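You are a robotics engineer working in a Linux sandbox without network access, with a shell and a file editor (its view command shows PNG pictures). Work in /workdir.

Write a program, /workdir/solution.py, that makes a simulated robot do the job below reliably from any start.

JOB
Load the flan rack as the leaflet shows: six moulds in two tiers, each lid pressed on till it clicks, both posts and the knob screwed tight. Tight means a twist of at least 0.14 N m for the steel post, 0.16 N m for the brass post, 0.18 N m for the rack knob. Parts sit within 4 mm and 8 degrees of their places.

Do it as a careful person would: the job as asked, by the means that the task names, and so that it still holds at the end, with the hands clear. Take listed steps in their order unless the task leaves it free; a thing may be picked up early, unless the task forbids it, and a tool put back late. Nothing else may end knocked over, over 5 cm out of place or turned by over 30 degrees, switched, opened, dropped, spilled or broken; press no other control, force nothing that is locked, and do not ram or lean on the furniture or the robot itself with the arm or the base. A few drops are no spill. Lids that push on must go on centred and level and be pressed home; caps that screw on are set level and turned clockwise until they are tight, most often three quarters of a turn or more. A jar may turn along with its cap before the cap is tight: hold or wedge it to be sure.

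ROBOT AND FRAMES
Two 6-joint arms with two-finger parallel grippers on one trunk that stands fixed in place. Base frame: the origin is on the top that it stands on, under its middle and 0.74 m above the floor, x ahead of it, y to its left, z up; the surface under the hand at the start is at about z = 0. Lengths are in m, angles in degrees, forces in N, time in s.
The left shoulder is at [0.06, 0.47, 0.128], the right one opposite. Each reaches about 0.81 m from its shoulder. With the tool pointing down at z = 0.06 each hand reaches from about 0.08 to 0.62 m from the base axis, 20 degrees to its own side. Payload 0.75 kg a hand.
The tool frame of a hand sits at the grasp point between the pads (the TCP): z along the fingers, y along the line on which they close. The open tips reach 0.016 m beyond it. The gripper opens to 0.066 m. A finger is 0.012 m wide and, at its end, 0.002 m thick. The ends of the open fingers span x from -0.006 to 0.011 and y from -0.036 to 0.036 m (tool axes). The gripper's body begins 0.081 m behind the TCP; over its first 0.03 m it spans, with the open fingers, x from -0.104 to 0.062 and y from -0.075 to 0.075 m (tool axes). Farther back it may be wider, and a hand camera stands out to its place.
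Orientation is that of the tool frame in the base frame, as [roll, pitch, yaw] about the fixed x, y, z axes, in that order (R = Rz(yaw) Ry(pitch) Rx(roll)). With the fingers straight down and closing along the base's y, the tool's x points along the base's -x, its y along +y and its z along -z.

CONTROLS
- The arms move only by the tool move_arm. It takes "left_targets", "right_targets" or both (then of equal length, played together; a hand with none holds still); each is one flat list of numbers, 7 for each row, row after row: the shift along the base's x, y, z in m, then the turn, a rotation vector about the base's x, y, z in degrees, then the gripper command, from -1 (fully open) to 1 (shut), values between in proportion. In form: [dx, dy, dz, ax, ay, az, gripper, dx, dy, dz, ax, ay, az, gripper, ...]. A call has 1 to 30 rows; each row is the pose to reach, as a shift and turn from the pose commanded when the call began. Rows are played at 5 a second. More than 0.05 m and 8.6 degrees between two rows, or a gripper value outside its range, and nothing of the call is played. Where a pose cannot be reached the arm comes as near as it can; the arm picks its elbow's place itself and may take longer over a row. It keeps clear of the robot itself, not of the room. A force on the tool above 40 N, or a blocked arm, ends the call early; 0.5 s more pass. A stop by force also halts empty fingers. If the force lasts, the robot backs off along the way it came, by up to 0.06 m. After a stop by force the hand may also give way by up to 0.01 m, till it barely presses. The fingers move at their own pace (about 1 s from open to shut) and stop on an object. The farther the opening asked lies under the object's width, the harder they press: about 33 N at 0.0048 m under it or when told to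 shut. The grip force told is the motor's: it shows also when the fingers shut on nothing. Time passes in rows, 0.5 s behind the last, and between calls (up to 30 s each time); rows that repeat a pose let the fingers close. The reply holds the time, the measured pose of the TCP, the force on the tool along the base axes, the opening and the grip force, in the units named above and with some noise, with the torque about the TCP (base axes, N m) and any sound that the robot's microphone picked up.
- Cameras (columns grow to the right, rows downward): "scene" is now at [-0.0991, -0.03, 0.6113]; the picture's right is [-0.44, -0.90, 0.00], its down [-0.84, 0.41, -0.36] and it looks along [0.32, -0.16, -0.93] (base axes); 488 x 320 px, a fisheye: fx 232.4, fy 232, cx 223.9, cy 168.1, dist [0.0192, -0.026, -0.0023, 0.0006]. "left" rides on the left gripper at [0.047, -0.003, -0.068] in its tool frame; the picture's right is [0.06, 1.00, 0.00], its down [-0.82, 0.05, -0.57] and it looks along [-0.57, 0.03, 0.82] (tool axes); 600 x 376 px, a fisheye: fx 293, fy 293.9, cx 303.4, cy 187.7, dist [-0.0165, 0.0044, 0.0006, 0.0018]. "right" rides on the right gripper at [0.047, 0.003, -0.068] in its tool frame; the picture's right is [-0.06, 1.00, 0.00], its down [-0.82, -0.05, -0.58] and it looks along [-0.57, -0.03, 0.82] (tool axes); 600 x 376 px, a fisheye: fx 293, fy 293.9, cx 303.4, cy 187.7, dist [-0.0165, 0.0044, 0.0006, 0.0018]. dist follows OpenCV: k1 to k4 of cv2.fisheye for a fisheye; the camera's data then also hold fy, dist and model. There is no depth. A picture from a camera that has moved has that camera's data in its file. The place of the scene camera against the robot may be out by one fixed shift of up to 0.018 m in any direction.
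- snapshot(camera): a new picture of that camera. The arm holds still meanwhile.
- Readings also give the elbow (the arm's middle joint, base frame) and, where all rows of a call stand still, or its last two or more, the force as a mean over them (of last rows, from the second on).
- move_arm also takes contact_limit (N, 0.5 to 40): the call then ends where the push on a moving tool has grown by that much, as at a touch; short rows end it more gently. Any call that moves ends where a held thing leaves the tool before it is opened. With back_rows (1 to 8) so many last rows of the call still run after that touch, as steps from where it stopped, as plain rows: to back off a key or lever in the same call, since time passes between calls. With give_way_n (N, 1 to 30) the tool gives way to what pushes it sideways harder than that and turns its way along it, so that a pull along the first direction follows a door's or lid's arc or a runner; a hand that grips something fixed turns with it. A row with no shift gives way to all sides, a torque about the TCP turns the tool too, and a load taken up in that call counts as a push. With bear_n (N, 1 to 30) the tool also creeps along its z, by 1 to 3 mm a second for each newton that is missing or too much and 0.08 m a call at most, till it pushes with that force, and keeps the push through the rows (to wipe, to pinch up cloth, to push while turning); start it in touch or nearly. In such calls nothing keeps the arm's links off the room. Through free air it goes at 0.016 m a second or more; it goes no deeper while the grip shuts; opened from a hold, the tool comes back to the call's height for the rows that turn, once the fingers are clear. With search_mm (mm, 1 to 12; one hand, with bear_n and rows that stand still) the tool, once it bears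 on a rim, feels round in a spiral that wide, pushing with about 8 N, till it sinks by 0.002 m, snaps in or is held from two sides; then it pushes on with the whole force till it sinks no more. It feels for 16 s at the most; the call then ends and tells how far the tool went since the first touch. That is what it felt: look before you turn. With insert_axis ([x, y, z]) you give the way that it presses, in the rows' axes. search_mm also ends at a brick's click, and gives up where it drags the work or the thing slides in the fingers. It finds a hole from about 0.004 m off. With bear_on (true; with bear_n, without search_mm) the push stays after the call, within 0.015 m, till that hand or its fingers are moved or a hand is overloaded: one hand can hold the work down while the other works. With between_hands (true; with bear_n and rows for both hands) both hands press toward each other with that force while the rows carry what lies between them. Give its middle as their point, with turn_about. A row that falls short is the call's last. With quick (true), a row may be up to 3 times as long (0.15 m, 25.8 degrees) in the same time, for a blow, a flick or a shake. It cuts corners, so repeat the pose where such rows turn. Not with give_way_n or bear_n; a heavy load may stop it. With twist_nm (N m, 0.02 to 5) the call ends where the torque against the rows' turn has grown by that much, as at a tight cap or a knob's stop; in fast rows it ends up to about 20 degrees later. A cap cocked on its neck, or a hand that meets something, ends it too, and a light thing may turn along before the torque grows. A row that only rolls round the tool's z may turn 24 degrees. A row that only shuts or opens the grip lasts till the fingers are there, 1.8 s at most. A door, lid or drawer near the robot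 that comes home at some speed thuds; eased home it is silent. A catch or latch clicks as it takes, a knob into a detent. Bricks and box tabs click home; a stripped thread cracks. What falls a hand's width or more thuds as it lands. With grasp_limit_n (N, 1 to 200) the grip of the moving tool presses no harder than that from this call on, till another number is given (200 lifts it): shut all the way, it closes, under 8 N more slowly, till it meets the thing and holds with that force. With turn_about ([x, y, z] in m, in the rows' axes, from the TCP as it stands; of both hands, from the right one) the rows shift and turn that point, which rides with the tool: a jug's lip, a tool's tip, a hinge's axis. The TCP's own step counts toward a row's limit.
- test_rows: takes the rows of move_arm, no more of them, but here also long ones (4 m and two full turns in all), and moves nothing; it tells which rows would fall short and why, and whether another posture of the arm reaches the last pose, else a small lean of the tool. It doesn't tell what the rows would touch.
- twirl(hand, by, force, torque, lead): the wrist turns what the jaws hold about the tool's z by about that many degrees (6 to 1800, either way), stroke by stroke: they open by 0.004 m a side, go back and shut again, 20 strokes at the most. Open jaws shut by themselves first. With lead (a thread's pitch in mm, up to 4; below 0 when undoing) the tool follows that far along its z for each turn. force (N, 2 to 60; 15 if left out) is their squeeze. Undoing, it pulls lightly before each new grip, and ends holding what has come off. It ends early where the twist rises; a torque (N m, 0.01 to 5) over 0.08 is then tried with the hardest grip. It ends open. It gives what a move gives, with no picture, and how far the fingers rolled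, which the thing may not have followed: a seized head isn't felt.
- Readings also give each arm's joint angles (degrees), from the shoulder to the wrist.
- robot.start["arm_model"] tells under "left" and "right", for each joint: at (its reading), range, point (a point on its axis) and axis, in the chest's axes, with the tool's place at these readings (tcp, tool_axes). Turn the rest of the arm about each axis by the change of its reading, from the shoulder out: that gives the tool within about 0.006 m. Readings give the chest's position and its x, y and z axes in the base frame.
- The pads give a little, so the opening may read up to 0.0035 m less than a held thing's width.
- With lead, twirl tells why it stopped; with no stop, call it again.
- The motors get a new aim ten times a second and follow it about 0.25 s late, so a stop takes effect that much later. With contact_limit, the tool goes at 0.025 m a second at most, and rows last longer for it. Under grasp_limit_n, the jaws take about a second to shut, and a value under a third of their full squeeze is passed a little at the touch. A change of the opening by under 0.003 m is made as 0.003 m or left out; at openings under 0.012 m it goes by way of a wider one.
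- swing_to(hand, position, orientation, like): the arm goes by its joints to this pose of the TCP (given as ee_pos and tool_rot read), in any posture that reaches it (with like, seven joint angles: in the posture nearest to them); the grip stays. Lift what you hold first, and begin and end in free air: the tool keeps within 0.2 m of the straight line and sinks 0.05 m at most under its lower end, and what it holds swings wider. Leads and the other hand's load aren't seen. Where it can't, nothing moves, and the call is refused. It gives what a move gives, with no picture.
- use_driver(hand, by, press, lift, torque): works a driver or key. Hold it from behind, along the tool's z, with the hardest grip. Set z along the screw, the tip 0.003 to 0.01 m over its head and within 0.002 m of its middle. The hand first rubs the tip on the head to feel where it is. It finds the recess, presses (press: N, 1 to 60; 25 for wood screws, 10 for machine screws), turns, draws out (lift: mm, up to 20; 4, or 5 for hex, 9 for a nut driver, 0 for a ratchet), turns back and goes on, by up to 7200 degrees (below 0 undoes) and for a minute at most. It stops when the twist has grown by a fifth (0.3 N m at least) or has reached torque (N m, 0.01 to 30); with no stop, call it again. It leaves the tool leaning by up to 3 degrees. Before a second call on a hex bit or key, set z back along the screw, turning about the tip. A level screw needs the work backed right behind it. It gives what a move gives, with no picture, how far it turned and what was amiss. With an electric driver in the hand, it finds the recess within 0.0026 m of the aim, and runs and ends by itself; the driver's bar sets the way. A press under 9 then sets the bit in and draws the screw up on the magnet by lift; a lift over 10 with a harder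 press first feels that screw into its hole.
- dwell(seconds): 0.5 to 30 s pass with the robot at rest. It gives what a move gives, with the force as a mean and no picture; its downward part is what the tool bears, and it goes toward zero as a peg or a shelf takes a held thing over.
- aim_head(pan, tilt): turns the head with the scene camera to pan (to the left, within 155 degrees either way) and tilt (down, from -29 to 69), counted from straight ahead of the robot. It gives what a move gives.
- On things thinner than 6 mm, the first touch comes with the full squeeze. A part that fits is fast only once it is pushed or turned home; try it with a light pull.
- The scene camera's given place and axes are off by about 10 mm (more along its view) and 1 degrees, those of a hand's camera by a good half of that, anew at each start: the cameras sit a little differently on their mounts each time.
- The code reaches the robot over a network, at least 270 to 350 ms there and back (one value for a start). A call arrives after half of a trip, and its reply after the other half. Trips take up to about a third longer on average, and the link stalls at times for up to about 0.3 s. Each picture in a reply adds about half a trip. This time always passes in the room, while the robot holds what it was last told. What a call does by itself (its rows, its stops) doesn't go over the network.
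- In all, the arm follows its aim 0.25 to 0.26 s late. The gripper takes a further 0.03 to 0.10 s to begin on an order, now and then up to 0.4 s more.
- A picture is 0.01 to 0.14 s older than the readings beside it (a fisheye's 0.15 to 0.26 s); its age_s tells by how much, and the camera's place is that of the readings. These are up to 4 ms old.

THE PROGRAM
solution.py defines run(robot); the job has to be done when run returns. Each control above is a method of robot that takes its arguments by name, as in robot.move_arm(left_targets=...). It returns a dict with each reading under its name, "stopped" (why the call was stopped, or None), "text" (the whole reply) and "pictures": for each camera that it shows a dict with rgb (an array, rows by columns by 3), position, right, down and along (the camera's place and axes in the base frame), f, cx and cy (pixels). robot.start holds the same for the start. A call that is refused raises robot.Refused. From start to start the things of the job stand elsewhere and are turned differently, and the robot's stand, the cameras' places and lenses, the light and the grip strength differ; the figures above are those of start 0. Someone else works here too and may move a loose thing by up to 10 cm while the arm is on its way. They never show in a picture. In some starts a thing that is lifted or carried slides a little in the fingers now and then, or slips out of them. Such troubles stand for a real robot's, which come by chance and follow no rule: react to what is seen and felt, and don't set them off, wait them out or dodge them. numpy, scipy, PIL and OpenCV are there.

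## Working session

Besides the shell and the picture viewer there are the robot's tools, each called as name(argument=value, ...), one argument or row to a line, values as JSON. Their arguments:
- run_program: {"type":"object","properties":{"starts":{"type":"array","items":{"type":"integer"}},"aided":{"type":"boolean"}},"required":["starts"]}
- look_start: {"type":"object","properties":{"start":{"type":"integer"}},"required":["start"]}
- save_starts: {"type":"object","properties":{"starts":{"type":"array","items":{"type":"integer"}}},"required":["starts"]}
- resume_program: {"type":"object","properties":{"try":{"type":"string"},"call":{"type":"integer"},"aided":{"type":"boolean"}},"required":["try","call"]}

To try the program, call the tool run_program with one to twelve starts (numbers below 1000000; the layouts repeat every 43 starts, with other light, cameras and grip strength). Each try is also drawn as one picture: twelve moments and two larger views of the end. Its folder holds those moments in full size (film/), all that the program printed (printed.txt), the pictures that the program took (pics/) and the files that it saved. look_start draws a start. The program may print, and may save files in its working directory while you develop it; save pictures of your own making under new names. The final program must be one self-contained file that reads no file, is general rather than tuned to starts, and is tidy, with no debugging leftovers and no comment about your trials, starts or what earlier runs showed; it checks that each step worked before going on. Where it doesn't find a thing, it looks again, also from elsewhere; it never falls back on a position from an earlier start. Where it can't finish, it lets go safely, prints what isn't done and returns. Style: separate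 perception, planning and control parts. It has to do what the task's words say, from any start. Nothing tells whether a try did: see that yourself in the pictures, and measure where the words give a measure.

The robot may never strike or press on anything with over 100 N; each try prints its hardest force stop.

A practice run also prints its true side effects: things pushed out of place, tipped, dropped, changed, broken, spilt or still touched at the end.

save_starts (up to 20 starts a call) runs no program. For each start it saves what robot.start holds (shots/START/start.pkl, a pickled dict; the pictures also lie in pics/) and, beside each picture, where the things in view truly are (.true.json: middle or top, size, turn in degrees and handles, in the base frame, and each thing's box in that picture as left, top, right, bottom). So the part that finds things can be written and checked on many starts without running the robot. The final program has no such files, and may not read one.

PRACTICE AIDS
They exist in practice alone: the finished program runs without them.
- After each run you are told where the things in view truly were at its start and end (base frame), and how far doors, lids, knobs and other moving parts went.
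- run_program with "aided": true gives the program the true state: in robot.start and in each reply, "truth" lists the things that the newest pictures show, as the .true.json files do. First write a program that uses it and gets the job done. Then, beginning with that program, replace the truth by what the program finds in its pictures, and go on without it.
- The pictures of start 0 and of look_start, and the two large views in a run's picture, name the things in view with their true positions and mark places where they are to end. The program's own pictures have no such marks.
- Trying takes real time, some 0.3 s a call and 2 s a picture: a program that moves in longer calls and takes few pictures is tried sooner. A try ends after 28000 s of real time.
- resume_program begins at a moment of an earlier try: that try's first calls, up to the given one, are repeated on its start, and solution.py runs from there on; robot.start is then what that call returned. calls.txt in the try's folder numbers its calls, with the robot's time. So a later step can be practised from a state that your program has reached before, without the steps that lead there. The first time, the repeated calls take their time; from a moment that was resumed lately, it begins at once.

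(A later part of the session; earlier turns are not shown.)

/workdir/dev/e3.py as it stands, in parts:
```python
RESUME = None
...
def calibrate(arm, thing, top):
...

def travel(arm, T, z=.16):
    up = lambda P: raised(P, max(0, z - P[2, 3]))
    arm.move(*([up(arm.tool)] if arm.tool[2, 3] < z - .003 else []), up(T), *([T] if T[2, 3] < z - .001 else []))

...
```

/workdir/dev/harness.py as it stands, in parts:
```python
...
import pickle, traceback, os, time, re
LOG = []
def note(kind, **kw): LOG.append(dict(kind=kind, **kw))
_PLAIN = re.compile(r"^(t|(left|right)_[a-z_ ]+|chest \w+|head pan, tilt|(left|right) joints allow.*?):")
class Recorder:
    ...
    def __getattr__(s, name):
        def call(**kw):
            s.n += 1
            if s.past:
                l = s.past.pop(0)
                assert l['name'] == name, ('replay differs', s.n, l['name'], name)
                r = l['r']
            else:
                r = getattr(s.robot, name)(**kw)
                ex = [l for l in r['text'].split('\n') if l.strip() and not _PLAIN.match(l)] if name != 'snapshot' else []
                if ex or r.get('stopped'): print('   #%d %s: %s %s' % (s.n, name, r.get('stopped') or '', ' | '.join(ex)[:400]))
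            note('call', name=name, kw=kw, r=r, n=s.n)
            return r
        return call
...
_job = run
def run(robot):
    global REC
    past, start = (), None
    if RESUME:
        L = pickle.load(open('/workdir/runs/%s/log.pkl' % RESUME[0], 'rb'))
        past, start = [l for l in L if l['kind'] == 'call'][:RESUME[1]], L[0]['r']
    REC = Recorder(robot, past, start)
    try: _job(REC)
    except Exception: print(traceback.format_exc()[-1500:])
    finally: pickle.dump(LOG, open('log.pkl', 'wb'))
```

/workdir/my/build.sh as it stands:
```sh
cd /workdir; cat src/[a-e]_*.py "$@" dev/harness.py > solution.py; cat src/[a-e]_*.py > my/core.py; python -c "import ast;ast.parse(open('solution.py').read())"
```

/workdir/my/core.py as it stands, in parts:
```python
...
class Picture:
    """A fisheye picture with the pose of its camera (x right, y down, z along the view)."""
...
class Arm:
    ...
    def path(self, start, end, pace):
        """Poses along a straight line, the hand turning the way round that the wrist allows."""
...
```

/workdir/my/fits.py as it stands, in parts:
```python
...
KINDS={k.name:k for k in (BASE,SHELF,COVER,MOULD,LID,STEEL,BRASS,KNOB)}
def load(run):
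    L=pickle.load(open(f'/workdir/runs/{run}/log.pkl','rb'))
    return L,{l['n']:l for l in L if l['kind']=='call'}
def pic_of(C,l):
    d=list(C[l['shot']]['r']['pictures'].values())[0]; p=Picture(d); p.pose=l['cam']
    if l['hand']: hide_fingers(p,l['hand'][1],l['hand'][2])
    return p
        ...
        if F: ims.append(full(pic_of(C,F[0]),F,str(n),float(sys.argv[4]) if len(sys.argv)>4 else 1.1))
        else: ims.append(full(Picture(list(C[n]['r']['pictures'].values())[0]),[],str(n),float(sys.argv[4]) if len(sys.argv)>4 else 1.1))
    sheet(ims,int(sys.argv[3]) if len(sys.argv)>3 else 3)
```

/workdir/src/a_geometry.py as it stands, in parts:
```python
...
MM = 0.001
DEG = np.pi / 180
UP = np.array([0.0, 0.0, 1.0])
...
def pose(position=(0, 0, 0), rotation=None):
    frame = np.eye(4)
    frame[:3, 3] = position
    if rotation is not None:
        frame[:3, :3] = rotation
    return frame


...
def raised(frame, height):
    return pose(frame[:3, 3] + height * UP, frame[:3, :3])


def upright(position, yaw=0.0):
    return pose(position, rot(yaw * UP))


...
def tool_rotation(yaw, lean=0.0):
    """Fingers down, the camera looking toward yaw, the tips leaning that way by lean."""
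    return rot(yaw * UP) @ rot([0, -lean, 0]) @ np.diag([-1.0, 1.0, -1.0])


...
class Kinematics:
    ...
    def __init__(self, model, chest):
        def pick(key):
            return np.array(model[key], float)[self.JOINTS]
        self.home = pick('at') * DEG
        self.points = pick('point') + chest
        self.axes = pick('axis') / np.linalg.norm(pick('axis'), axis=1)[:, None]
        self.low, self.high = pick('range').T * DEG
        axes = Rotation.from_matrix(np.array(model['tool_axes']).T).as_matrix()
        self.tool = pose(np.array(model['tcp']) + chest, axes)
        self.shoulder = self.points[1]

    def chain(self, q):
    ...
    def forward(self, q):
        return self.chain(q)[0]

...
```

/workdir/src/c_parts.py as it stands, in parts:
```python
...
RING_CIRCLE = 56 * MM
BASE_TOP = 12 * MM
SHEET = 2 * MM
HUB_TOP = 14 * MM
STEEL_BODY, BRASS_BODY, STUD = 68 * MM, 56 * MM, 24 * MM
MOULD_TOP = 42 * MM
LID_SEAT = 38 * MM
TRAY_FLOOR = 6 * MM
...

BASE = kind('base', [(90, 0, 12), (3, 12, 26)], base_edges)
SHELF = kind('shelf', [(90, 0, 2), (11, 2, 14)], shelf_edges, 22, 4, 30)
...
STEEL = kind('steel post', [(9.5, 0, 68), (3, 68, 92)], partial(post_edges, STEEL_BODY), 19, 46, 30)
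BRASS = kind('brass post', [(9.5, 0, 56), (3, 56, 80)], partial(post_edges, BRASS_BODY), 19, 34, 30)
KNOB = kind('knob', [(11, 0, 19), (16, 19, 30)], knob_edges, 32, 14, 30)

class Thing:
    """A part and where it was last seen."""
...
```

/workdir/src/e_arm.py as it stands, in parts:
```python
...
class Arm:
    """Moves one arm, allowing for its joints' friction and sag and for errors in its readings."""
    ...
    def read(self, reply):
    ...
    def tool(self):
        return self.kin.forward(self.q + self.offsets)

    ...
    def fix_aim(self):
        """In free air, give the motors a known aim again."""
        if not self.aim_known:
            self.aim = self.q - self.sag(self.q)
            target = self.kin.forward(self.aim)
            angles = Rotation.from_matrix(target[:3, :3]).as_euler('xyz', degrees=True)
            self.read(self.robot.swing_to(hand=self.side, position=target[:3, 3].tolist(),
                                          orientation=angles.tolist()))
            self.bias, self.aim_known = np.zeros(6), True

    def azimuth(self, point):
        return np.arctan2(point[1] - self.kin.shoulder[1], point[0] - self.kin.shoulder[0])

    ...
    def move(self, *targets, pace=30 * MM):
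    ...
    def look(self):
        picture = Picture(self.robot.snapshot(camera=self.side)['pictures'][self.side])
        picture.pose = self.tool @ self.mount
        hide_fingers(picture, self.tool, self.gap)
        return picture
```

```bash
cd /workdir && sed 's/np.float64//g' runs/008_start1/printed.txt | grep -v "^      truth \[(\[0.406" | cut -c1-200 | head -150
```

```text
#273  held on stud steel post 0.53 change [-0.1  0.9 -0.3] [-0.6 -0.2  0. ] at [  1.2   1.3  60.7] tilt 0.22 sd [ 0.2  0.2  0.2] [ 0.2  0.1] gap 18.1
   [(0.16, (0.9)), (0.08, (0.6)), (0.14, (0.7)), (0.15, (0.7))]
#277    stroke [-0.9 -3.6  1.9] [   1.    -2.2 -158.9] F [-1.8 -7.2  8.9] M [-0.06, 0.21, 0.15] gap 18.1
      truth [([0.325, -0.072, 0.064], 98.0, 0)]
      truth [([0.325, -0.072, 0.013], -98.0, 0)]
#281    regrip [-0.6 -2.   1.4] [ -2.1   1.9 153.4] F [ -4.6 -10.2   6.5] M [-0.1, -0.03, -0.12] gap 18.5
   [(0.14, (0.8)), (0.17, (0.8)), (0.17, (1.2)), (0.16, (1.0)), (0.12, (0.8)), (0.11, (1.1)), (0.1, (0.5))]
#288    stroke [-0.3 -2.   0.8] [   0.9   -1.1 -125.8] F [-2.4 -7.9  5.2] M [-0.01, 0.12, 0.1] gap 18.3
      truth [([0.325, -0.072, 0.063], 177.0, 0)]
      truth [([0.325, -0.072, 0.013], -98.0, 0)]
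#292    regrip [ 0.5 -1.2  0.8] [ -2.4   2.  153.8] F [ -7.  -13.4   3. ] M [0.19, -0.13, -0.08] gap 18.6
   [(0.15, (0.7)), (0.13, (0.9)), (0.14, (1.3)), (0.1, (0.6)), (0.15, (1.1)), (0.09, (0.9)), (0.1, (0.6))]
#299    stroke [-0.6 -1.2 -0.2] [   1.4   -1.3 -125.4] F [ 1.1 -2.2  5.9] M [-0.19, 0.2, 0.1] gap 18.3
      truth [([0.325, -0.072, 0.062], -99.0, 0)]
      truth [([0.325, -0.072, 0.013], -98.0, 0)]
#303    regrip [-0.3 -1.7  0. ] [ -2.5   2.3 153.4] F [-0.3 -4.9  5. ] M [-0.02, 0.2, -0.04] gap 18.6
   [(0.17, (0.4)), (0.18, (0.4)), (0.17, (1.3)), (0.14, (1.3)), (0.09, (1.2)), (0.13, (0.8)), (0.11, (0.5))]
#310    stroke [-0.5 -1.8 -0.6] [   1.5   -1.3 -125.5] F [-0.7 -5.6  6.3] M [-0.23, 0.26, 0.11] gap 18.3
      truth [([0.325, -0.072, 0.061], -20.0, 0)]
      truth [([0.325, -0.072, 0.013], -98.0, 0)]
#314    regrip [ 0.8 -0.9 -0.6] [ -3.    2.4 153.5] F [ 1.2 -0.7  6.6] M [-0.16, 0.05, -0.08] gap 18.5
   [(0.13, (0.4)), (0.12, (0.9)), (0.15, (1.2)), (0.13, (1.3)), (0.12, (1.5)), (0.07, (1.1)), (0.07, (0.4))]
#321    stroke [-0.8 -0.9 -1.1] [   1.9   -1.  -125.5] F [-1.5 -5.8  2.7] M [-0.16, 0.25, 0.07] gap 18.3
      truth [([0.325, -0.072, 0.061], 64.0, 0)]
      truth [([0.325, -0.072, 0.013], -98.0, 0)]
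#325    regrip [ 0.3 -0.8 -2.4] [ -3.2   2.7 153.5] F [ 1.4 -1.4  4.6] M [-0.03, 0.14, -0.04] gap 18.6
   [(0.15, (0.2)), (0.15, (0.8)), (0.17, (1.4)), (0.2, (1.8)), (0.23, (2.0)), (0.18, (1.3)), (0.25, (0.7))]
#332    stroke [-0.7 -2.  -4.4] [   2.1   -1.4 -125. ] F [ 0.9 -2.6  1.4] M [-0.26, 0.16, 0.25] gap 18.6
      truth [([0.325, -0.072, 0.06], -94.0, 0)]
      truth [([0.325, -0.072, 0.013], -98.0, 0)]
#336    regrip [ 0.2 -1.1 -3.4] [ -3.5   3.1 153.4] F [ 1.4 -1.3  3.4] M [0.01, 0.15, -0.06] gap 18.5
   [(0.22, (0.3)), (0.32, (1.1)), (0.31, (1.7)), (0.29, (2.1)), (0.21, (2.1)), (0.19, (1.5)), (0.26, (0.2))]
#343    stroke [ 0.  -5.2 -4.3] [   1.9   -1.6 -125.7] F [ -4.4 -11.2   0.5] M [-0.26, 0.14, 0.26] gap 18.5
      truth [([0.325, -0.073, 0.06], -96.0, 0)]
      truth [([0.325, -0.073, 0.013], -98.0, 0)]
#347    regrip [ 0.2 -1.6 -3.8] [ -3.8   3.6 153.6] F [-2.1 -7.4  3.2] M [0.28, 0.07, -0.09] gap 18.6
   [(0.25, (0.1)), (0.27, (0.9)), (0.27, (2.0)), (0.28, (2.5))]
#351    stroke [ 1.7  0.  -2.1] [-0.1  1.5 -4.8] F [ 5.5  2.6  3.8] M [-0.13, -0.01, 0.28] gap 18.8
      truth [([0.324, -0.073, 0.06], -96.0, 0)]
      truth [([0.324, -0.073, 0.013], -98.0, 0)]
#355    regrip [-0.3 -1.9 -6.3] [ -3.6   3.9 153.3] F [-0.2 -4.   2.2] M [0.09, 0.06, -0.09] gap 18.3
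   [(0.39, (0.3)), (0.38, (1.2))]
#357    stroke [-5.6  2.3 -4.8] [-2.   2.8 75.8] F [-4.3 -8.6  1. ] M [0.1, -0.06, 0.38] gap 18.3
      truth [([0.324, -0.074, 0.06], -104.0, 0)]
      truth [([0.324, -0.073, 0.013], -98.0, 0)]
#363  plate 0.98 [-0.8 -1.1  1.2] [ 0. -0. -1.] sd [ 0.4  0.4  0.5]
      truth [([0.324, -0.073, 0.06], -104.0, 0)]
#363  post at 0.58 [ 1.4  0.5 -3.7] 0.33
#367  plate 0.77 [-5.2 -5.8  3.3] [ 0.   0.3  0.4] sd [ 0.4  0.7  0.6]
#367  post at 0.74 [ 0.2 -0.8 -1.2] 0.4
#369  see shelf 0.92 [ 0.4  0.5 -0.2]
#371  see shelf 0.8 [ 0.  -0.1  0.3]
#373  see shelf 0.72 [-0.  -0.1  0.2]
#381  grasp shelf miss [ 0.4 -1.1  0.7] gap 21.1 32.1 moved [-0.2  0.1 -1.4]
#383  held lift shelf 0.64 change [ 0.3  0.2 -0.8] [-0.3  0.2 -0. ] at [  3.6   0.2  20.6] tilt 0.39 sd [ 0.   0.1  0. ] [ 0.  0.] gap 21.1
#385  held hover shelf 0.31 change [-1.  -0.1  0.8] [ 0.1 -0.2  1. ] at [  2.6   0.   21.4] tilt 0.03 sd [ 0.1  0.1  0.1] [ 0.1  0.1] gap 20.0
#390  over [ 0.7  0.2  0.5]
      truth [([0.324, -0.075, 0.116], -86.0, 0)]
#392    22.0 [  0.6   0.9  24.4] [-0.2 -0.1  0.5] F [ 2.2 -5.8  3.8] M [0.22, 0.12, -0.09] gap 20.0
#393    16.0 [  0.5   0.5  24.1] [-0.4 -0.2  0.2] F [-3.7  6.8 10.4] M [0.27, 0.23, 0.15] gap 20.0
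   #394 move_arm: stopped in row 3 (left hand): it sank and bears again, or is held from two sides; the commanded pose is now the measured one the left tool went since the first touch: [-0.0003, 0.000
#394    search [ 0.1  0.5  0.9] [-1.3 -0.7  0.2] F [-2.9  5.8  5.3] M [-0.09, -0.2, 0.07] gap 20.0
#395  held down shelf 0.21 change [-1.7 -0.   3.2] [-0.7  0.7 -0.7] at [ 0.8 -0.  24.6] tilt 0.87 sd [ 0.1  0.1  0.1] [ 0.1  0.1] gap 20.0
      truth [([0.325, -0.074, 0.089], -86.0, 1)]
      truth [([0.325, -0.074, 0.089], -86.0, 0)]
#403  plate 0.42 [ 0.7 -0.6 -0.3] [ 0.4  0.1  5.4] sd [ 0.1  0.1  0.1]
#405  see brass post 0.58 [ 1.   0.7 -3.6]
#407  see brass post 0.68 [-0.4 -0.2 -0.6]
#412  grasp brass post miss [-0.2  1.1  0.8] gap 18.1 32.0 moved [ 0.3 -0.8 -1.1]
#414  held lift brass post 0.67 change [ 1.3  0.1 -2.1] [-0.2  0.5  0. ] at [  3.1   0.1  47.1] tilt 0.2 sd [ 0.1  0.1  0.2] [ 0.1  0.2] gap 18.1
#416  held hover brass post 0.71 change [ 0.1  0.3 -0.4] [-0.2 -0.2  0. ] at [  3.2   0.4  46.7] tilt 0.56 sd [ 0.1  0.1  0.2] [ 0.2  0.1] gap 18.1
#416  plate 0.47 [ 0.2 -0.1 -0.3] [-0.1  0.1  2.3] sd [ 0.1  0.1  0.1]
#419  over [-0.6 -0.3  1.4]
#420    9.0 [  0.7   0.6  10.8] [ 0.2  0.1 -0. ] F [ 6.5  9.5  7.5] M [-0.05, 0.09, 0.04] gap 18.1
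#421    5.0 [-0.4  0.2  4.8] [ 0.2  0.1 -0. ] F [  7.3  11.3   7. ] M [-0.08, 0.08, 0.07] gap 18.1
#422    2.0 [-0.3  0.6  3.2] [ 0.3 -0.   0. ] F [  4.4   6.3  12.5] M [-0.07, 0.32, 0.07] gap 17.9
#423  held on stud brass post 0.71 change [ 0.4 -0.2  0.1] [ 0.3  0.7 -0. ] at [  3.6   0.1  46.8] tilt 0.26 sd [ 0.1  0.1  0.2] [ 0.2  0.1] gap 17.9
   [(0.11, (2.1)), (0.14, (1.6)), (0.09, (0.8)), (0.18, (0.2))]
#427    stroke [-3.9 -5.4  2.1] [   4.8   -1.7 -159.4] F [ -7.3 -13.4  10.2] M [0.2, 0.46, 0.18] gap 18.3
      truth [([0.324, -0.073, 0.06], -104.0, 0)]
      truth [([0.324, -0.073, 0.013], -98.0, 0)]
      truth [([0.325, -0.074, 0.089], -86.0, 0)]
#431    regrip [-0.  -0.  -9.6] [ -5.5   2.3 153.9] F [ 3.8  4.5  4.7] M [0.29, -0.01, -0.11] gap 18.3
   [(0.14, (-0.3)), (0.11, (0.8)), (0.13, (1.4)), (0.15, (2.1)), (0.09, (2.2)), (0.09, (1.3)), (0.08, (0.6))]
#438    stroke [-4.6  1.  -9.6] [   3.1   -1.4 -124.4] F [  6.2  11.2   6.8] M [-0.22, 0.34, 0.08] gap 18.2
      truth [([0.324, -0.073, 0.06], -104.0, 0)]
      truth [([0.324, -0.073, 0.013], -98.0, 0)]
      truth [([0.325, -0.074, 0.089], -86.0, 0)]
#442    regrip [-0.1  0.2 -8.8] [ -5.8   2.4 153.9] F [ 2.6  4.   5.4] M [0.34, -0.08, -0.11] gap 18.9
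   [(0.14, (-0.4)), (0.16, (1.0)), (0.15, (1.3)), (0.09, (2.1)), (0.1, (1.9)), (0.11, (1.5)), (0.11, (0.2))]
#449    stroke [-4.   0.1 -9.1] [   3.6   -1.6 -124.7] F [  6.5  12.1   6.7] M [-0.22, 0.44, 0.11] gap 18.8
      truth [([0.324, -0.073, 0.06], -104.0, 0)]
      truth [([0.324, -0.073, 0.013], -98.0, 0)]
      truth [([0.325, -0.074, 0.089], -86.0, 0)]
#453    regrip [-0.1  0.  -9.4] [ -6.3   2.8 154. ] F [  8.3  13.6   7. ] M [-0.05, 0.13, -0.12] gap 18.8
   [(0.11, (-0.0)), (0.16, (0.8)), (0.18, (1.8)), (0.15, (2.4)), (0.09, (2.5)), (0.09, (1.7)), (0.12, (0.3))]
#460    stroke [-4.4  0.6 -9.3] [   3.9   -1.3 -124.6] F [ 4.5  8.   5.7] M [-0.2, 0.33, 0.12] gap 18.3
      truth [([0.324, -0.073, 0.06], -104.0, 0)]
      truth [([0.324, -0.073, 0.013], -98.0, 0)]
      truth [([0.325, -0.074, 0.089], -86.0, 0)]
#464    regrip [-0.4 -0.1 -8.9] [ -6.5   2.8 154. ] F [ 4.6  5.3  5.6] M [0.28, 0.02, -0.1] gap 18.9
   [(0.16, (-0.1)), (0.12, (0.9)), (0.15, (1.8)), (0.11, (2.4)), (0.12, (2.5)), (0.08, (1.5)), (0.11, (0.2))]
#471    stroke [-4.6  0.7 -9.2] [   4.5   -1.2 -124.5] F [ 4.3  6.2  6. ] M [-0.15, 0.34, 0.11] gap 18.5
      truth [([0.324, -0.073, 0.06], -104.0, 0)]
      truth [([0.324, -0.073, 0.013], -98.0, 0)]
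      truth [([0.325, -0.074, 0.089], -86.0, 0)]
#475    regrip [ 0.  -0.1 -8.8] [ -7.    3.  153.8] F [ 4.6  5.4  5.1] M [0.28, -0.01, -0.08] gap 19.0
   [(0.21, (-0.1)), (0.13, (0.6)), (0.16, (2.0)), (0.14, (2.6)), (0.19, (2.7)), (0.25, (1.8)), (0.18, (0.4))]
#482    stroke [-0.8 -7.7 -8.9] [   3.9   -2.2 -125. ] F [ 2.4  3.7  8.3] M [-0.26, 0.28, 0.18] gap 18.8
      truth [([0.324, -0.073, 0.06], -104.0, 0)]
      truth [([0.324, -0.073, 0.013], -98.0, 0)]
      truth [([0.325, -0.074, 0.089], -86.0, 0)]
#486    regrip [-0.8 -0.1 -8.6] [ -7.2   3.2 153.7] F [ 4.6  5.2  5.6] M [0.25, -0.1, -0.1] gap 19.0
   [(0.27, (-0.1)), (0.24, (0.9)), (0.23, (2.3)), (0.18, (2.8)), (0.22, (2.8)), (0.25, (1.8)), (0.25, (-0.0))]
#493    stroke [  3.8 -11.6  -4.2] [   4.6   -2.2 -126. ] F [-0.6 -6.2 10.1] M [-0.03, 0.22, 0.25] gap 15.1
      truth [([0.325, -0.071, 0.062], -104.0, 2)]
      truth [([0.325, -0.073, 0.015], -98.0, 2)]
      truth [([0.326, -0.07, 0.091], -86.0, 2)]
#497    regrip [-0.8  0.2 -9.3] [ -7.6   3.5 153.7] F [ 3.3  4.2  6.2] M [0.26, -0.07, -0.1] gap 19.2
   [(0.26, (-0.2)), (0.27, (0.9)), (0.24, (2.4)), (0.2, (3.0)), (0.22, (3.1)), (0.27, (2.4)), (0.25, (0.1))]
#504    stroke [  3.3 -11.9  -4.8] [   4.9   -2.1 -125.8] F [ 1.9 -2.4 12.9] M [-0.13, 0.36, 0.25] gap 15.8
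      truth [([0.325, -0.071, 0.062], -104.0, 2)]
      truth [([0.325, -0.073, 0.015], -98.0, 2)]
      truth [([0.326, -0.071, 0.091], -87.0, 2)]
#508    regrip [-0.5  0.5 -9.2] [ -7.8   3.6 154.1] F [  8.2  14.    6.6] M [-0.04, 0.05, -0.14] gap 19.2
   [(0.24, (-0.2)), (0.28, (1.2)), (0.24, (2.4)), (0.23, (3.3)), (0.22, (3.5)), (0.22, (2.3)), (0.28, (0.1))]
#515    stroke [  2.1 -10.5  -5.6] [   5.2   -2.4 -125.3] F [-0.7 -6.3  9.5] M [-0.1, 0.07, 0.28] gap 17.6
      truth [([0.325, -0.071, 0.061], -104.0, 1)]
      truth [([0.325, -0.073, 0.014], -98.0, 1)]
      truth [([0.326, -0.071, 0.09], -87.0, 1)]
#519    regrip [-0.8  0.4 -9.6] [ -8.    3.8 153.7] F [ 3.4  4.4  6.9] M [0.27, -0.06, -0.11] gap 19.3
   [(0.2, (-0.3)), (0.24, (0.9)), (0.24, (2.4)), (0.21, (3.2)), (0.26, (3.2)), (0.25, (2.1)), (0.18, (-0.3))]
#526    stroke [  2.9 -11.7  -4.8] [   5.4   -2.1 -126. ] F [-1.7 -8.4  7.9] M [0.0, 0.22, 0.18] gap 16.7
      truth [([0.325, -0.071, 0.062], -104.0, 2)]
      truth [([0.325, -0.072, 0.015], -98.0, 1)]
      truth [([0.326, -0.071, 0.091], -87.0, 2)]
#530    regrip [-0.1  1.  -9.7] [ -8.8   3.9 153.8] F [ 5.9  9.6  6.4] M [0.21, 0.0, -0.12] gap 19.3
      truth [([0.325, -0.073, 0.089], -87.0, 0)]
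```

View /workdir/runs/008_start1/film.png

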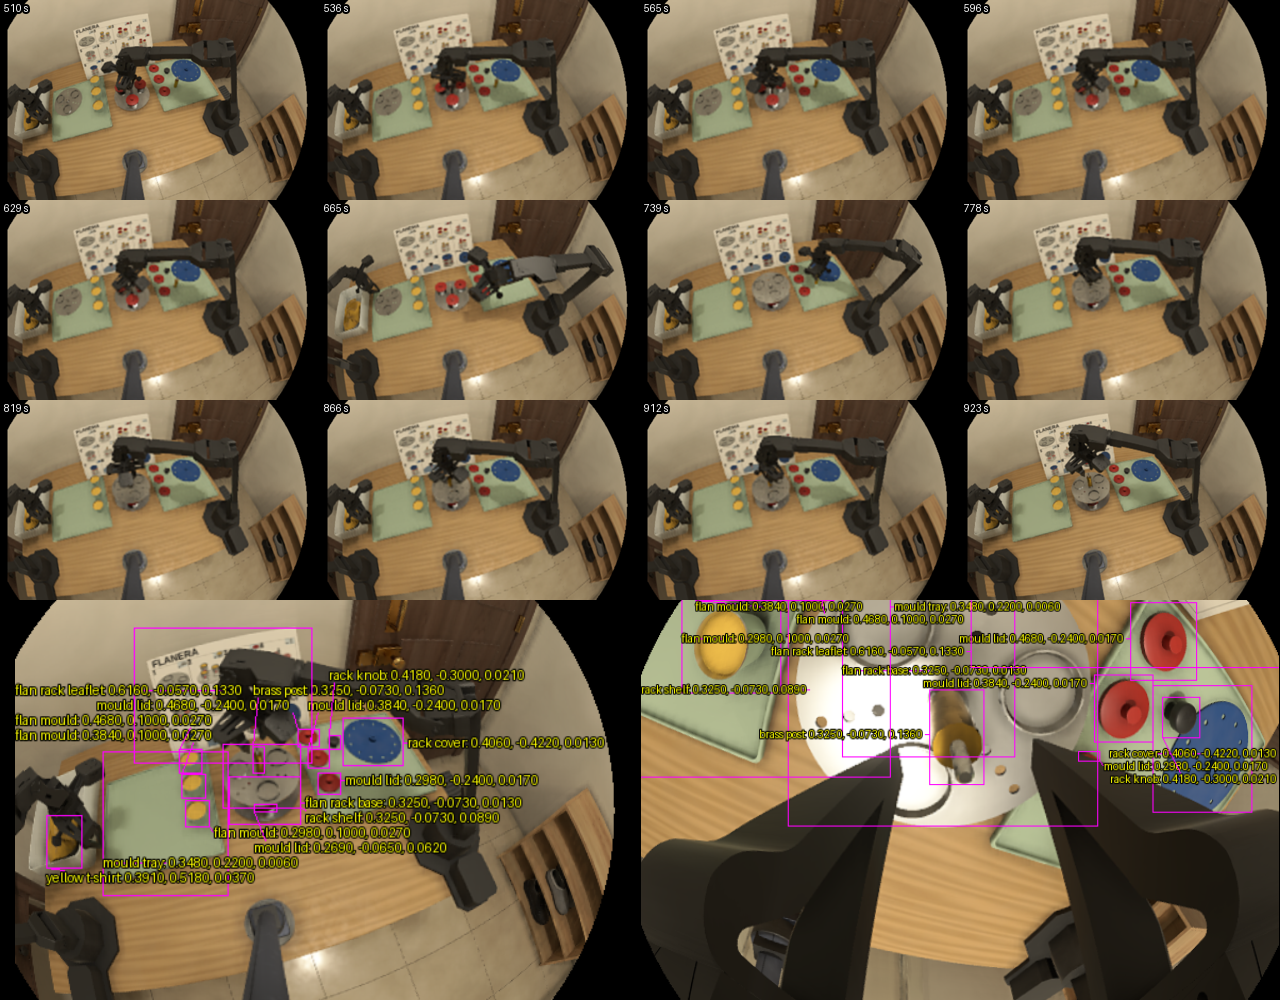

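```bash
cd /workdir
python my/fits.py 008_start1 363,365,367,373,383,385,391,395,396,403,416,423; python - <<'EOF'
import sys; sys.path.insert(0,'/workdir/my')
from fits import *
L,C=load('008_start1')
print(C[394]['r']['text'].split('head pan')[1])
print([t for t in C[533]['r']['truth']][-6:] if 'truth' in C[533]['r'] else C[533]['name'])
EOF
```

```text
, tilt: [-18.3, 60.4]
stopped in row 3 (left hand): it sank and bears again, or is held from two sides; the commanded pose is now the measured one
[{'name': 'mould lid', 'centre': [0.298, -0.24, 0.017], 'size': [0.06, 0.06, 0.021], 'yaw': -90.0, 'tilt': 0, 'foot_top_z': [0.006, 0.027]}, {'name': 'mould lid', 'centre': [0.384, -0.24, 0.017], 'size': [0.06, 0.06, 0.021], 'yaw': -90.0, 'tilt': 0, 'foot_top_z': [0.006, 0.027]}, {'name': 'mould lid', 'centre': [0.468, -0.24, 0.017], 'size': [0.06, 0.06, 0.021], 'yaw': -90.0, 'tilt': 0, 'foot_top_z': [0.006, 0.027]}, {'name': 'steel post', 'centre': [0.325, -0.073, 0.06], 'size': [0.019, 0.019, 0.092], 'yaw': -104.0, 'tilt': 0, 'foot_top_z': [0.014, 0.106]}, {'name': 'brass post', 'centre': [0.325, -0.073, 0.136], 'size': [0.019, 0.019, 0.081], 'yaw': -72.0, 'tilt': 0, 'foot_top_z': [0.096, 0.177]}, {'name': 'rack knob', 'centre': [0.418, -0.3, 0.021], 'size': [0.034, 0.034, 0.029], 'yaw': -90.0, 'tilt': 0, 'foot_top_z': [0.006, 0.035]}]
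```

View /workdir/my/a.png

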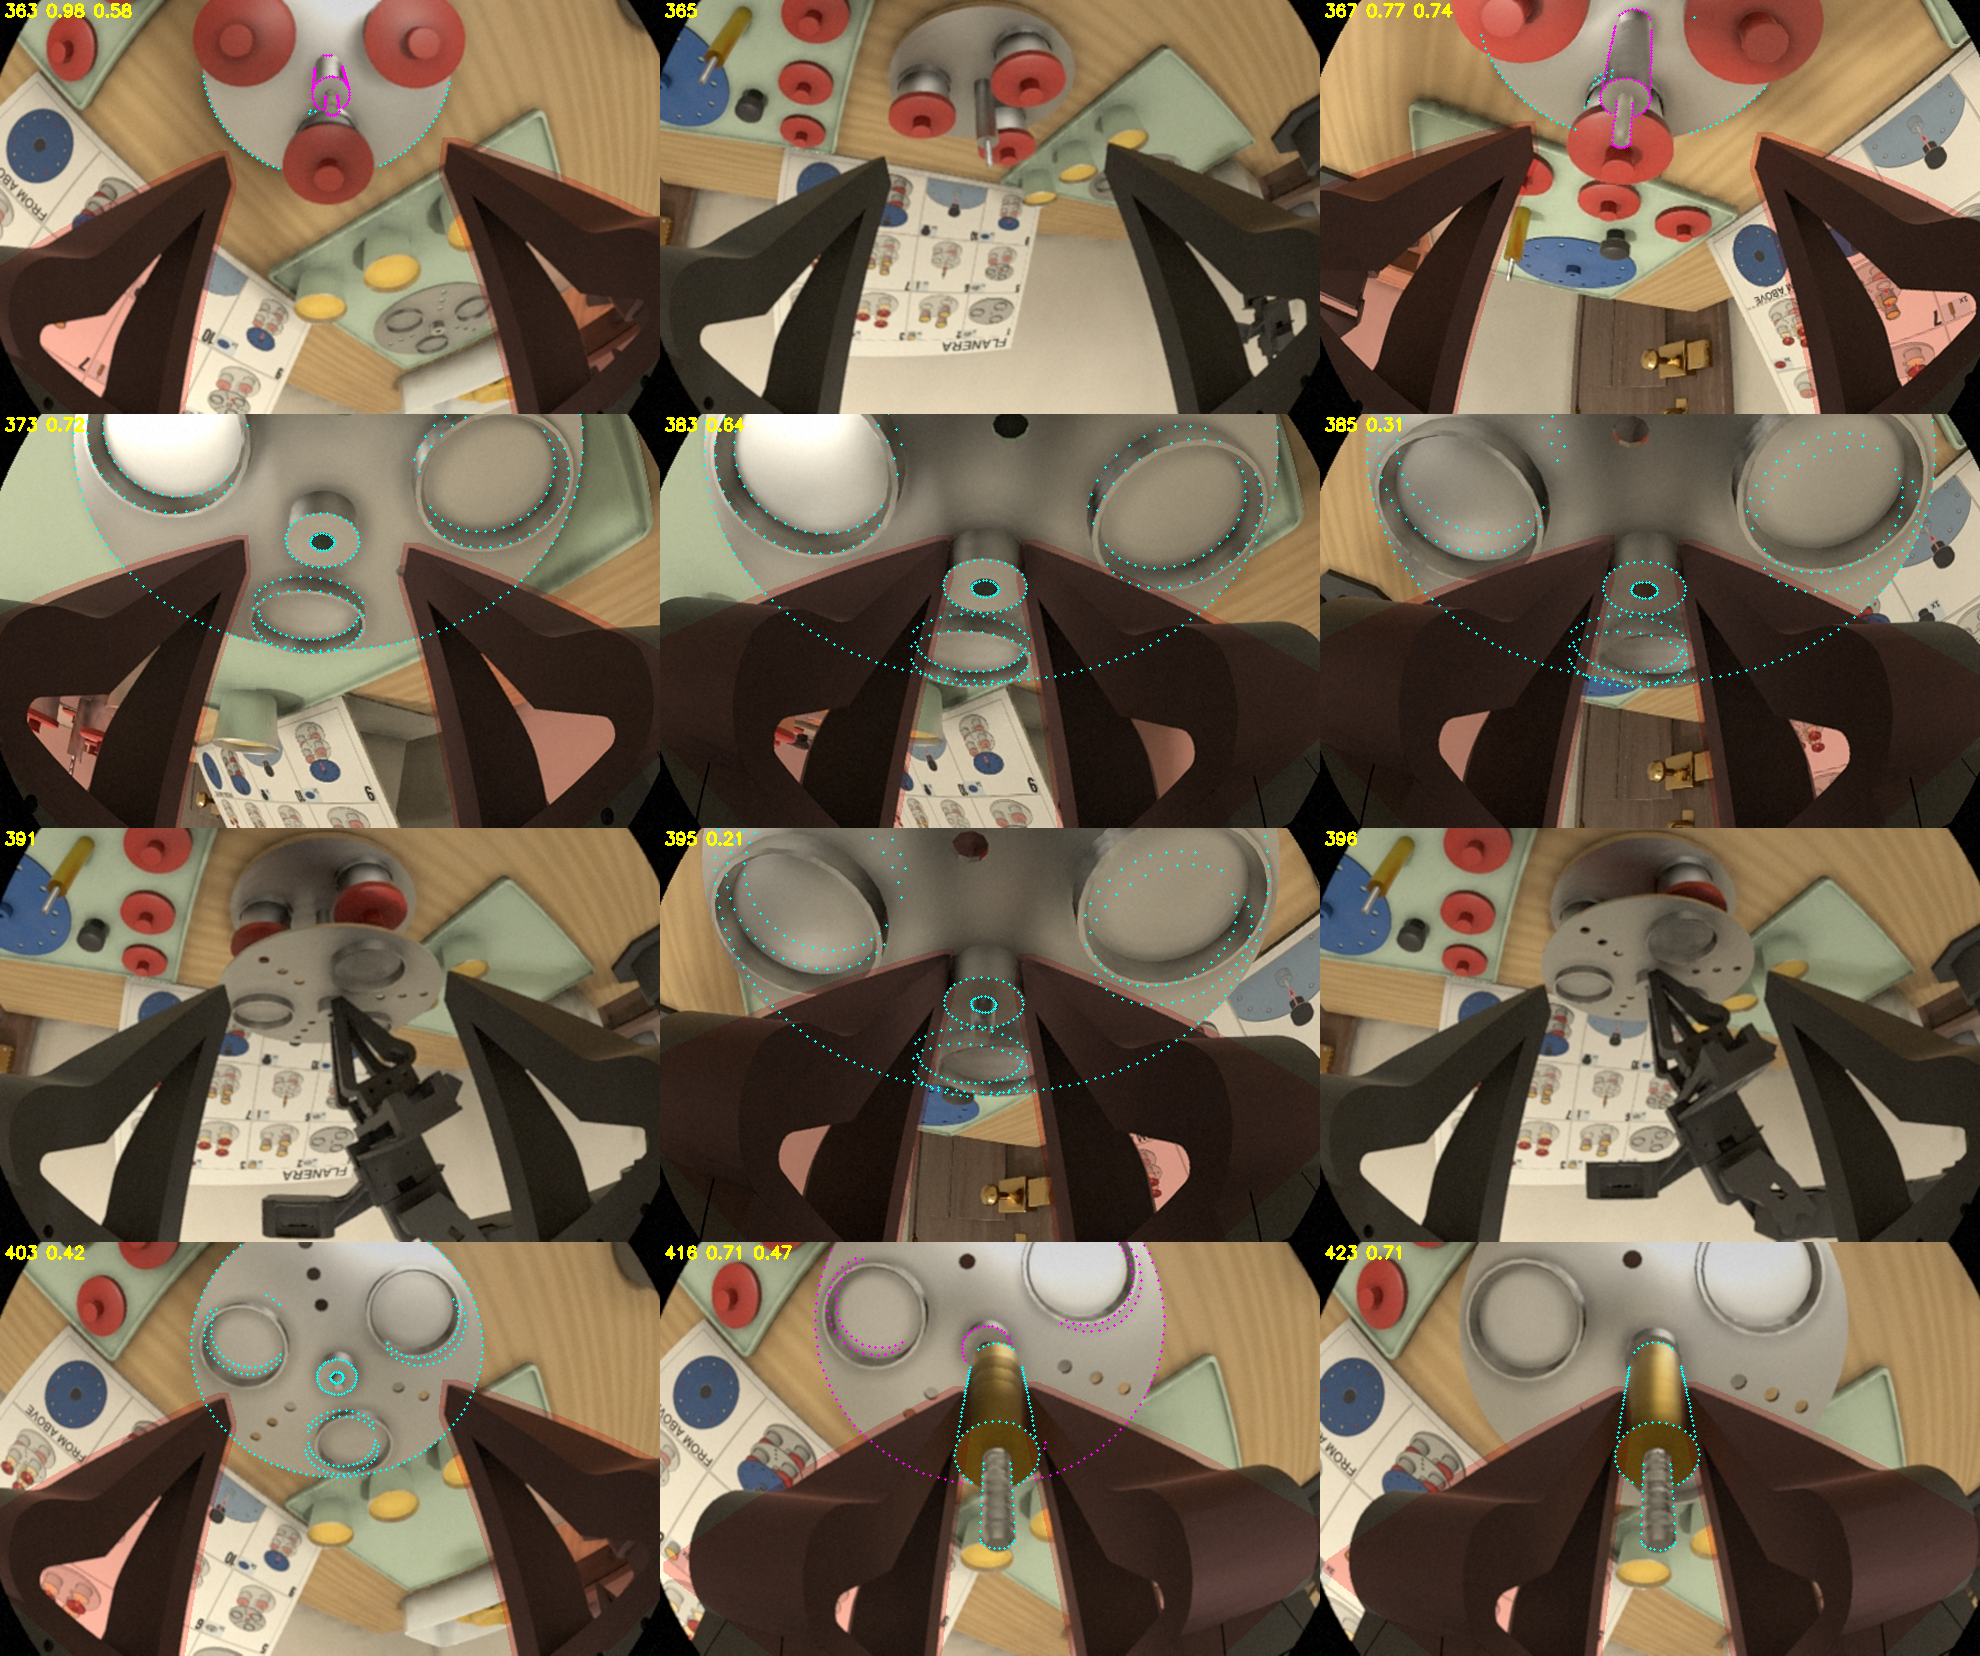

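```bash
cd /workdir && python - <<'EOF'
s=open('src/a_geometry.py').read()
s=s.replace('''        self.shoulder = self.points[1]
''','''        self.axes[5] = axes[:, 2] * np.sign(self.axes[5] @ axes[:, 2])
        self.points[5] = self.tool[:3, 3]
        self.shoulder = self.points[1]
''')
open('src/a_geometry.py','w').write(s)
s=open('src/c_parts.py').read()
s=s.replace("BASE_TOP = 12 * MM","BASE_TOP = 14 * MM").replace("68 * MM, 56 * MM, 24 * MM","68 * MM, 57 * MM, 24 * MM").replace("LID_SEAT = 38 * MM","LID_SEAT = 36.8 * MM")
s=s.replace("[(90, 0, 12), (3, 12, 26)]","[(90, 0, 14), (3, 14, 26)]").replace("[(9.5, 0, 56), (3, 56, 80)]","[(9.5, 0, 57), (3, 57, 81)]").replace("(16, 19, 30)","(16.5, 19, 29)")
open('src/c_parts.py','w').write(s)
s=open('src/e_arm.py').read()
s=s.replace('''            self.read(self.robot.swing_to(hand=self.side, position=target[:3, 3].tolist(),
                                          orientation=angles.tolist()))''','''            self.read(self.robot.swing_to(hand=self.side, position=target[:3, 3].tolist(),
                                          orientation=angles.tolist(),
                                          like=np.insert(self.aim / DEG, 2, 0).tolist()))''')
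open('src/e_arm.py','w').write(s)
s=open('dev/harness.py').read()
s=s.replace('''LOG = []
def note(kind, **kw): LOG.append(dict(kind=kind, **kw))
''','''LOGF = None
def _pack(r):
    if not r.get('pictures'): return r
    return dict(r, pictures={k: dict(p, rgb=cv2.imencode('.png', np.ascontiguousarray(p['rgb']))[1]) for k, p in r['pictures'].items()})
def _unpack(r):
    if not r.get('pictures'): return r
    return dict(r, pictures={k: dict(p, rgb=cv2.imdecode(p['rgb'], 1) if p['rgb'].ndim < 3 else p['rgb']) for k, p in r['pictures'].items()})
def _load(path):
    out = []
    with open(path, 'rb') as f:
        while True:
            try: x = pickle.load(f)
            except Exception: return out
            out += x if isinstance(x, list) else [x]
def note(kind, **kw):
    if 'r' in kw: kw['r'] = _pack(kw['r'])
    if LOGF: pickle.dump(dict(kind=kind, **kw), LOGF); LOGF.flush()
''')
s=s.replace("                r = l['r']\n","                r = _unpack(l['r'])\n")
s=s.replace("            note('call', name=name, kw=kw, r=r, n=s.n)\n","            note('call', name=name, kw=kw, r=r, n=s.n); s.last = r\n            if r.get('truth'): s.truth = r['truth']\n")
s=s.replace('''    global REC
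''','''    global REC, LOGF
    cv2.setNumThreads(1)
    LOGF = open('log.pkl', 'wb')
''')
s=s.replace("pickle.load(open('/workdir/runs/%s/log.pkl' % RESUME[0], 'rb'))","_load('/workdir/runs/%s/log.pkl' % RESUME[0])").replace("[:RESUME[1]], L[0]['r']","[:RESUME[1]], _unpack(L[0]['r'])")
s=s.replace("    finally: pickle.dump(LOG, open('log.pkl', 'wb'))\n","    finally: LOGF.close()\n")
open('dev/harness.py','w').write(s)
s=open('my/fits.py').read()
s=s.replace('''def load(run):
    L=pickle.load(open(f'/workdir/runs/{run}/log.pkl','rb'))
''','''def unpack(p): return dict(p,rgb=cv2.imdecode(p['rgb'],1) if p['rgb'].ndim<3 else p['rgb'])
def data_of(C,n): return unpack(list(C[n]['r']['pictures'].values())[0])
def load(run):
    L=[]
    with open(f'/workdir/runs/{run}/log.pkl','rb') as f:
        while True:
            try: x=pickle.load(f)
            except Exception: break
            L+=x if isinstance(x,list) else [x]
''').replace("d=list(C[l['shot']]['r']['pictures'].values())[0]; p=Picture(d)","p=Picture(data_of(C,l['shot']))").replace("Picture(list(C[n]['r']['pictures'].values())[0])","Picture(data_of(C,n))")
open('my/fits.py','w').write(s)
s=open('dev/e3.py').read()
s=s[:s.index('def travel')]+'''
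def run(robot):
    tr = lambda n, k: [Thing(k, upright([*t['centre'][:2], t['foot_top_z'][0]])) for t in robot.start['truth'] if t['name'] == n]
    L, R = Arm(robot, 'left'), Arm(robot, 'right')
    L.fix_aim(); R.fix_aim()
    park = {L: pose([.2, .36, .26], tool_rotation(-.6)), R: pose([.2, -.36, .26], tool_rotation(.6))}
    for A in (L, R): A.move(park[A])
    robot.aim_head(pan=0, tilt=62); robot.snapshot(camera='scene')
    truth = robot.truth
    tr = lambda n, k: [Thing(k, upright([*t['centre'][:2], t['foot_top_z'][0]])) for t in truth if t['name'] == n]
    base, shelf = tr('flan rack base', BASE)[0], tr('rack shelf', SHELF)[0]
    for A, plate, top, ys in ((L, shelf, SHEET, (.28, .12)), (R, base, BASE_TOP, (-.38, -.16))):
        shots = []
        for x, y, lean in ((.08, ys[0], 0), (.2, ys[0], 0), (.32, ys[0], 0), (.42, ys[0], 8), (.38, ys[1], 12), (.28, ys[1], 5), (.18, ys[1], 0)):
            A.move(pose([x, y, .25], tool_rotation(0, lean * DEG)), pace=.04); A.look(); shots.append((robot.n, A.q.copy()))
        A.move(pose(plate.position + .2 * UP, tool_rotation(A.azimuth(plate.position))))
        try: calibrate(A, plate, top)
        except Trouble as e: print(e)
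        note('survey', side=A.side, shots=[(n, A.kin.forward(q + A.offsets), A.mount, A.kin.forward(q)) for n, q in shots], plate=plate.pose)
        A.move(raised(A.tool, .05), park[A])
    robot.snapshot(camera='scene')
'''
open('dev/e5.py','w').write(s)
EOF
sh my/build.sh dev/e5.py; nproc; free -m
```

```text
2
               total        used        free      shared  buff/cache   available
Mem:            3984         341        3518          13         344        3643
Swap:              0           0           0
```

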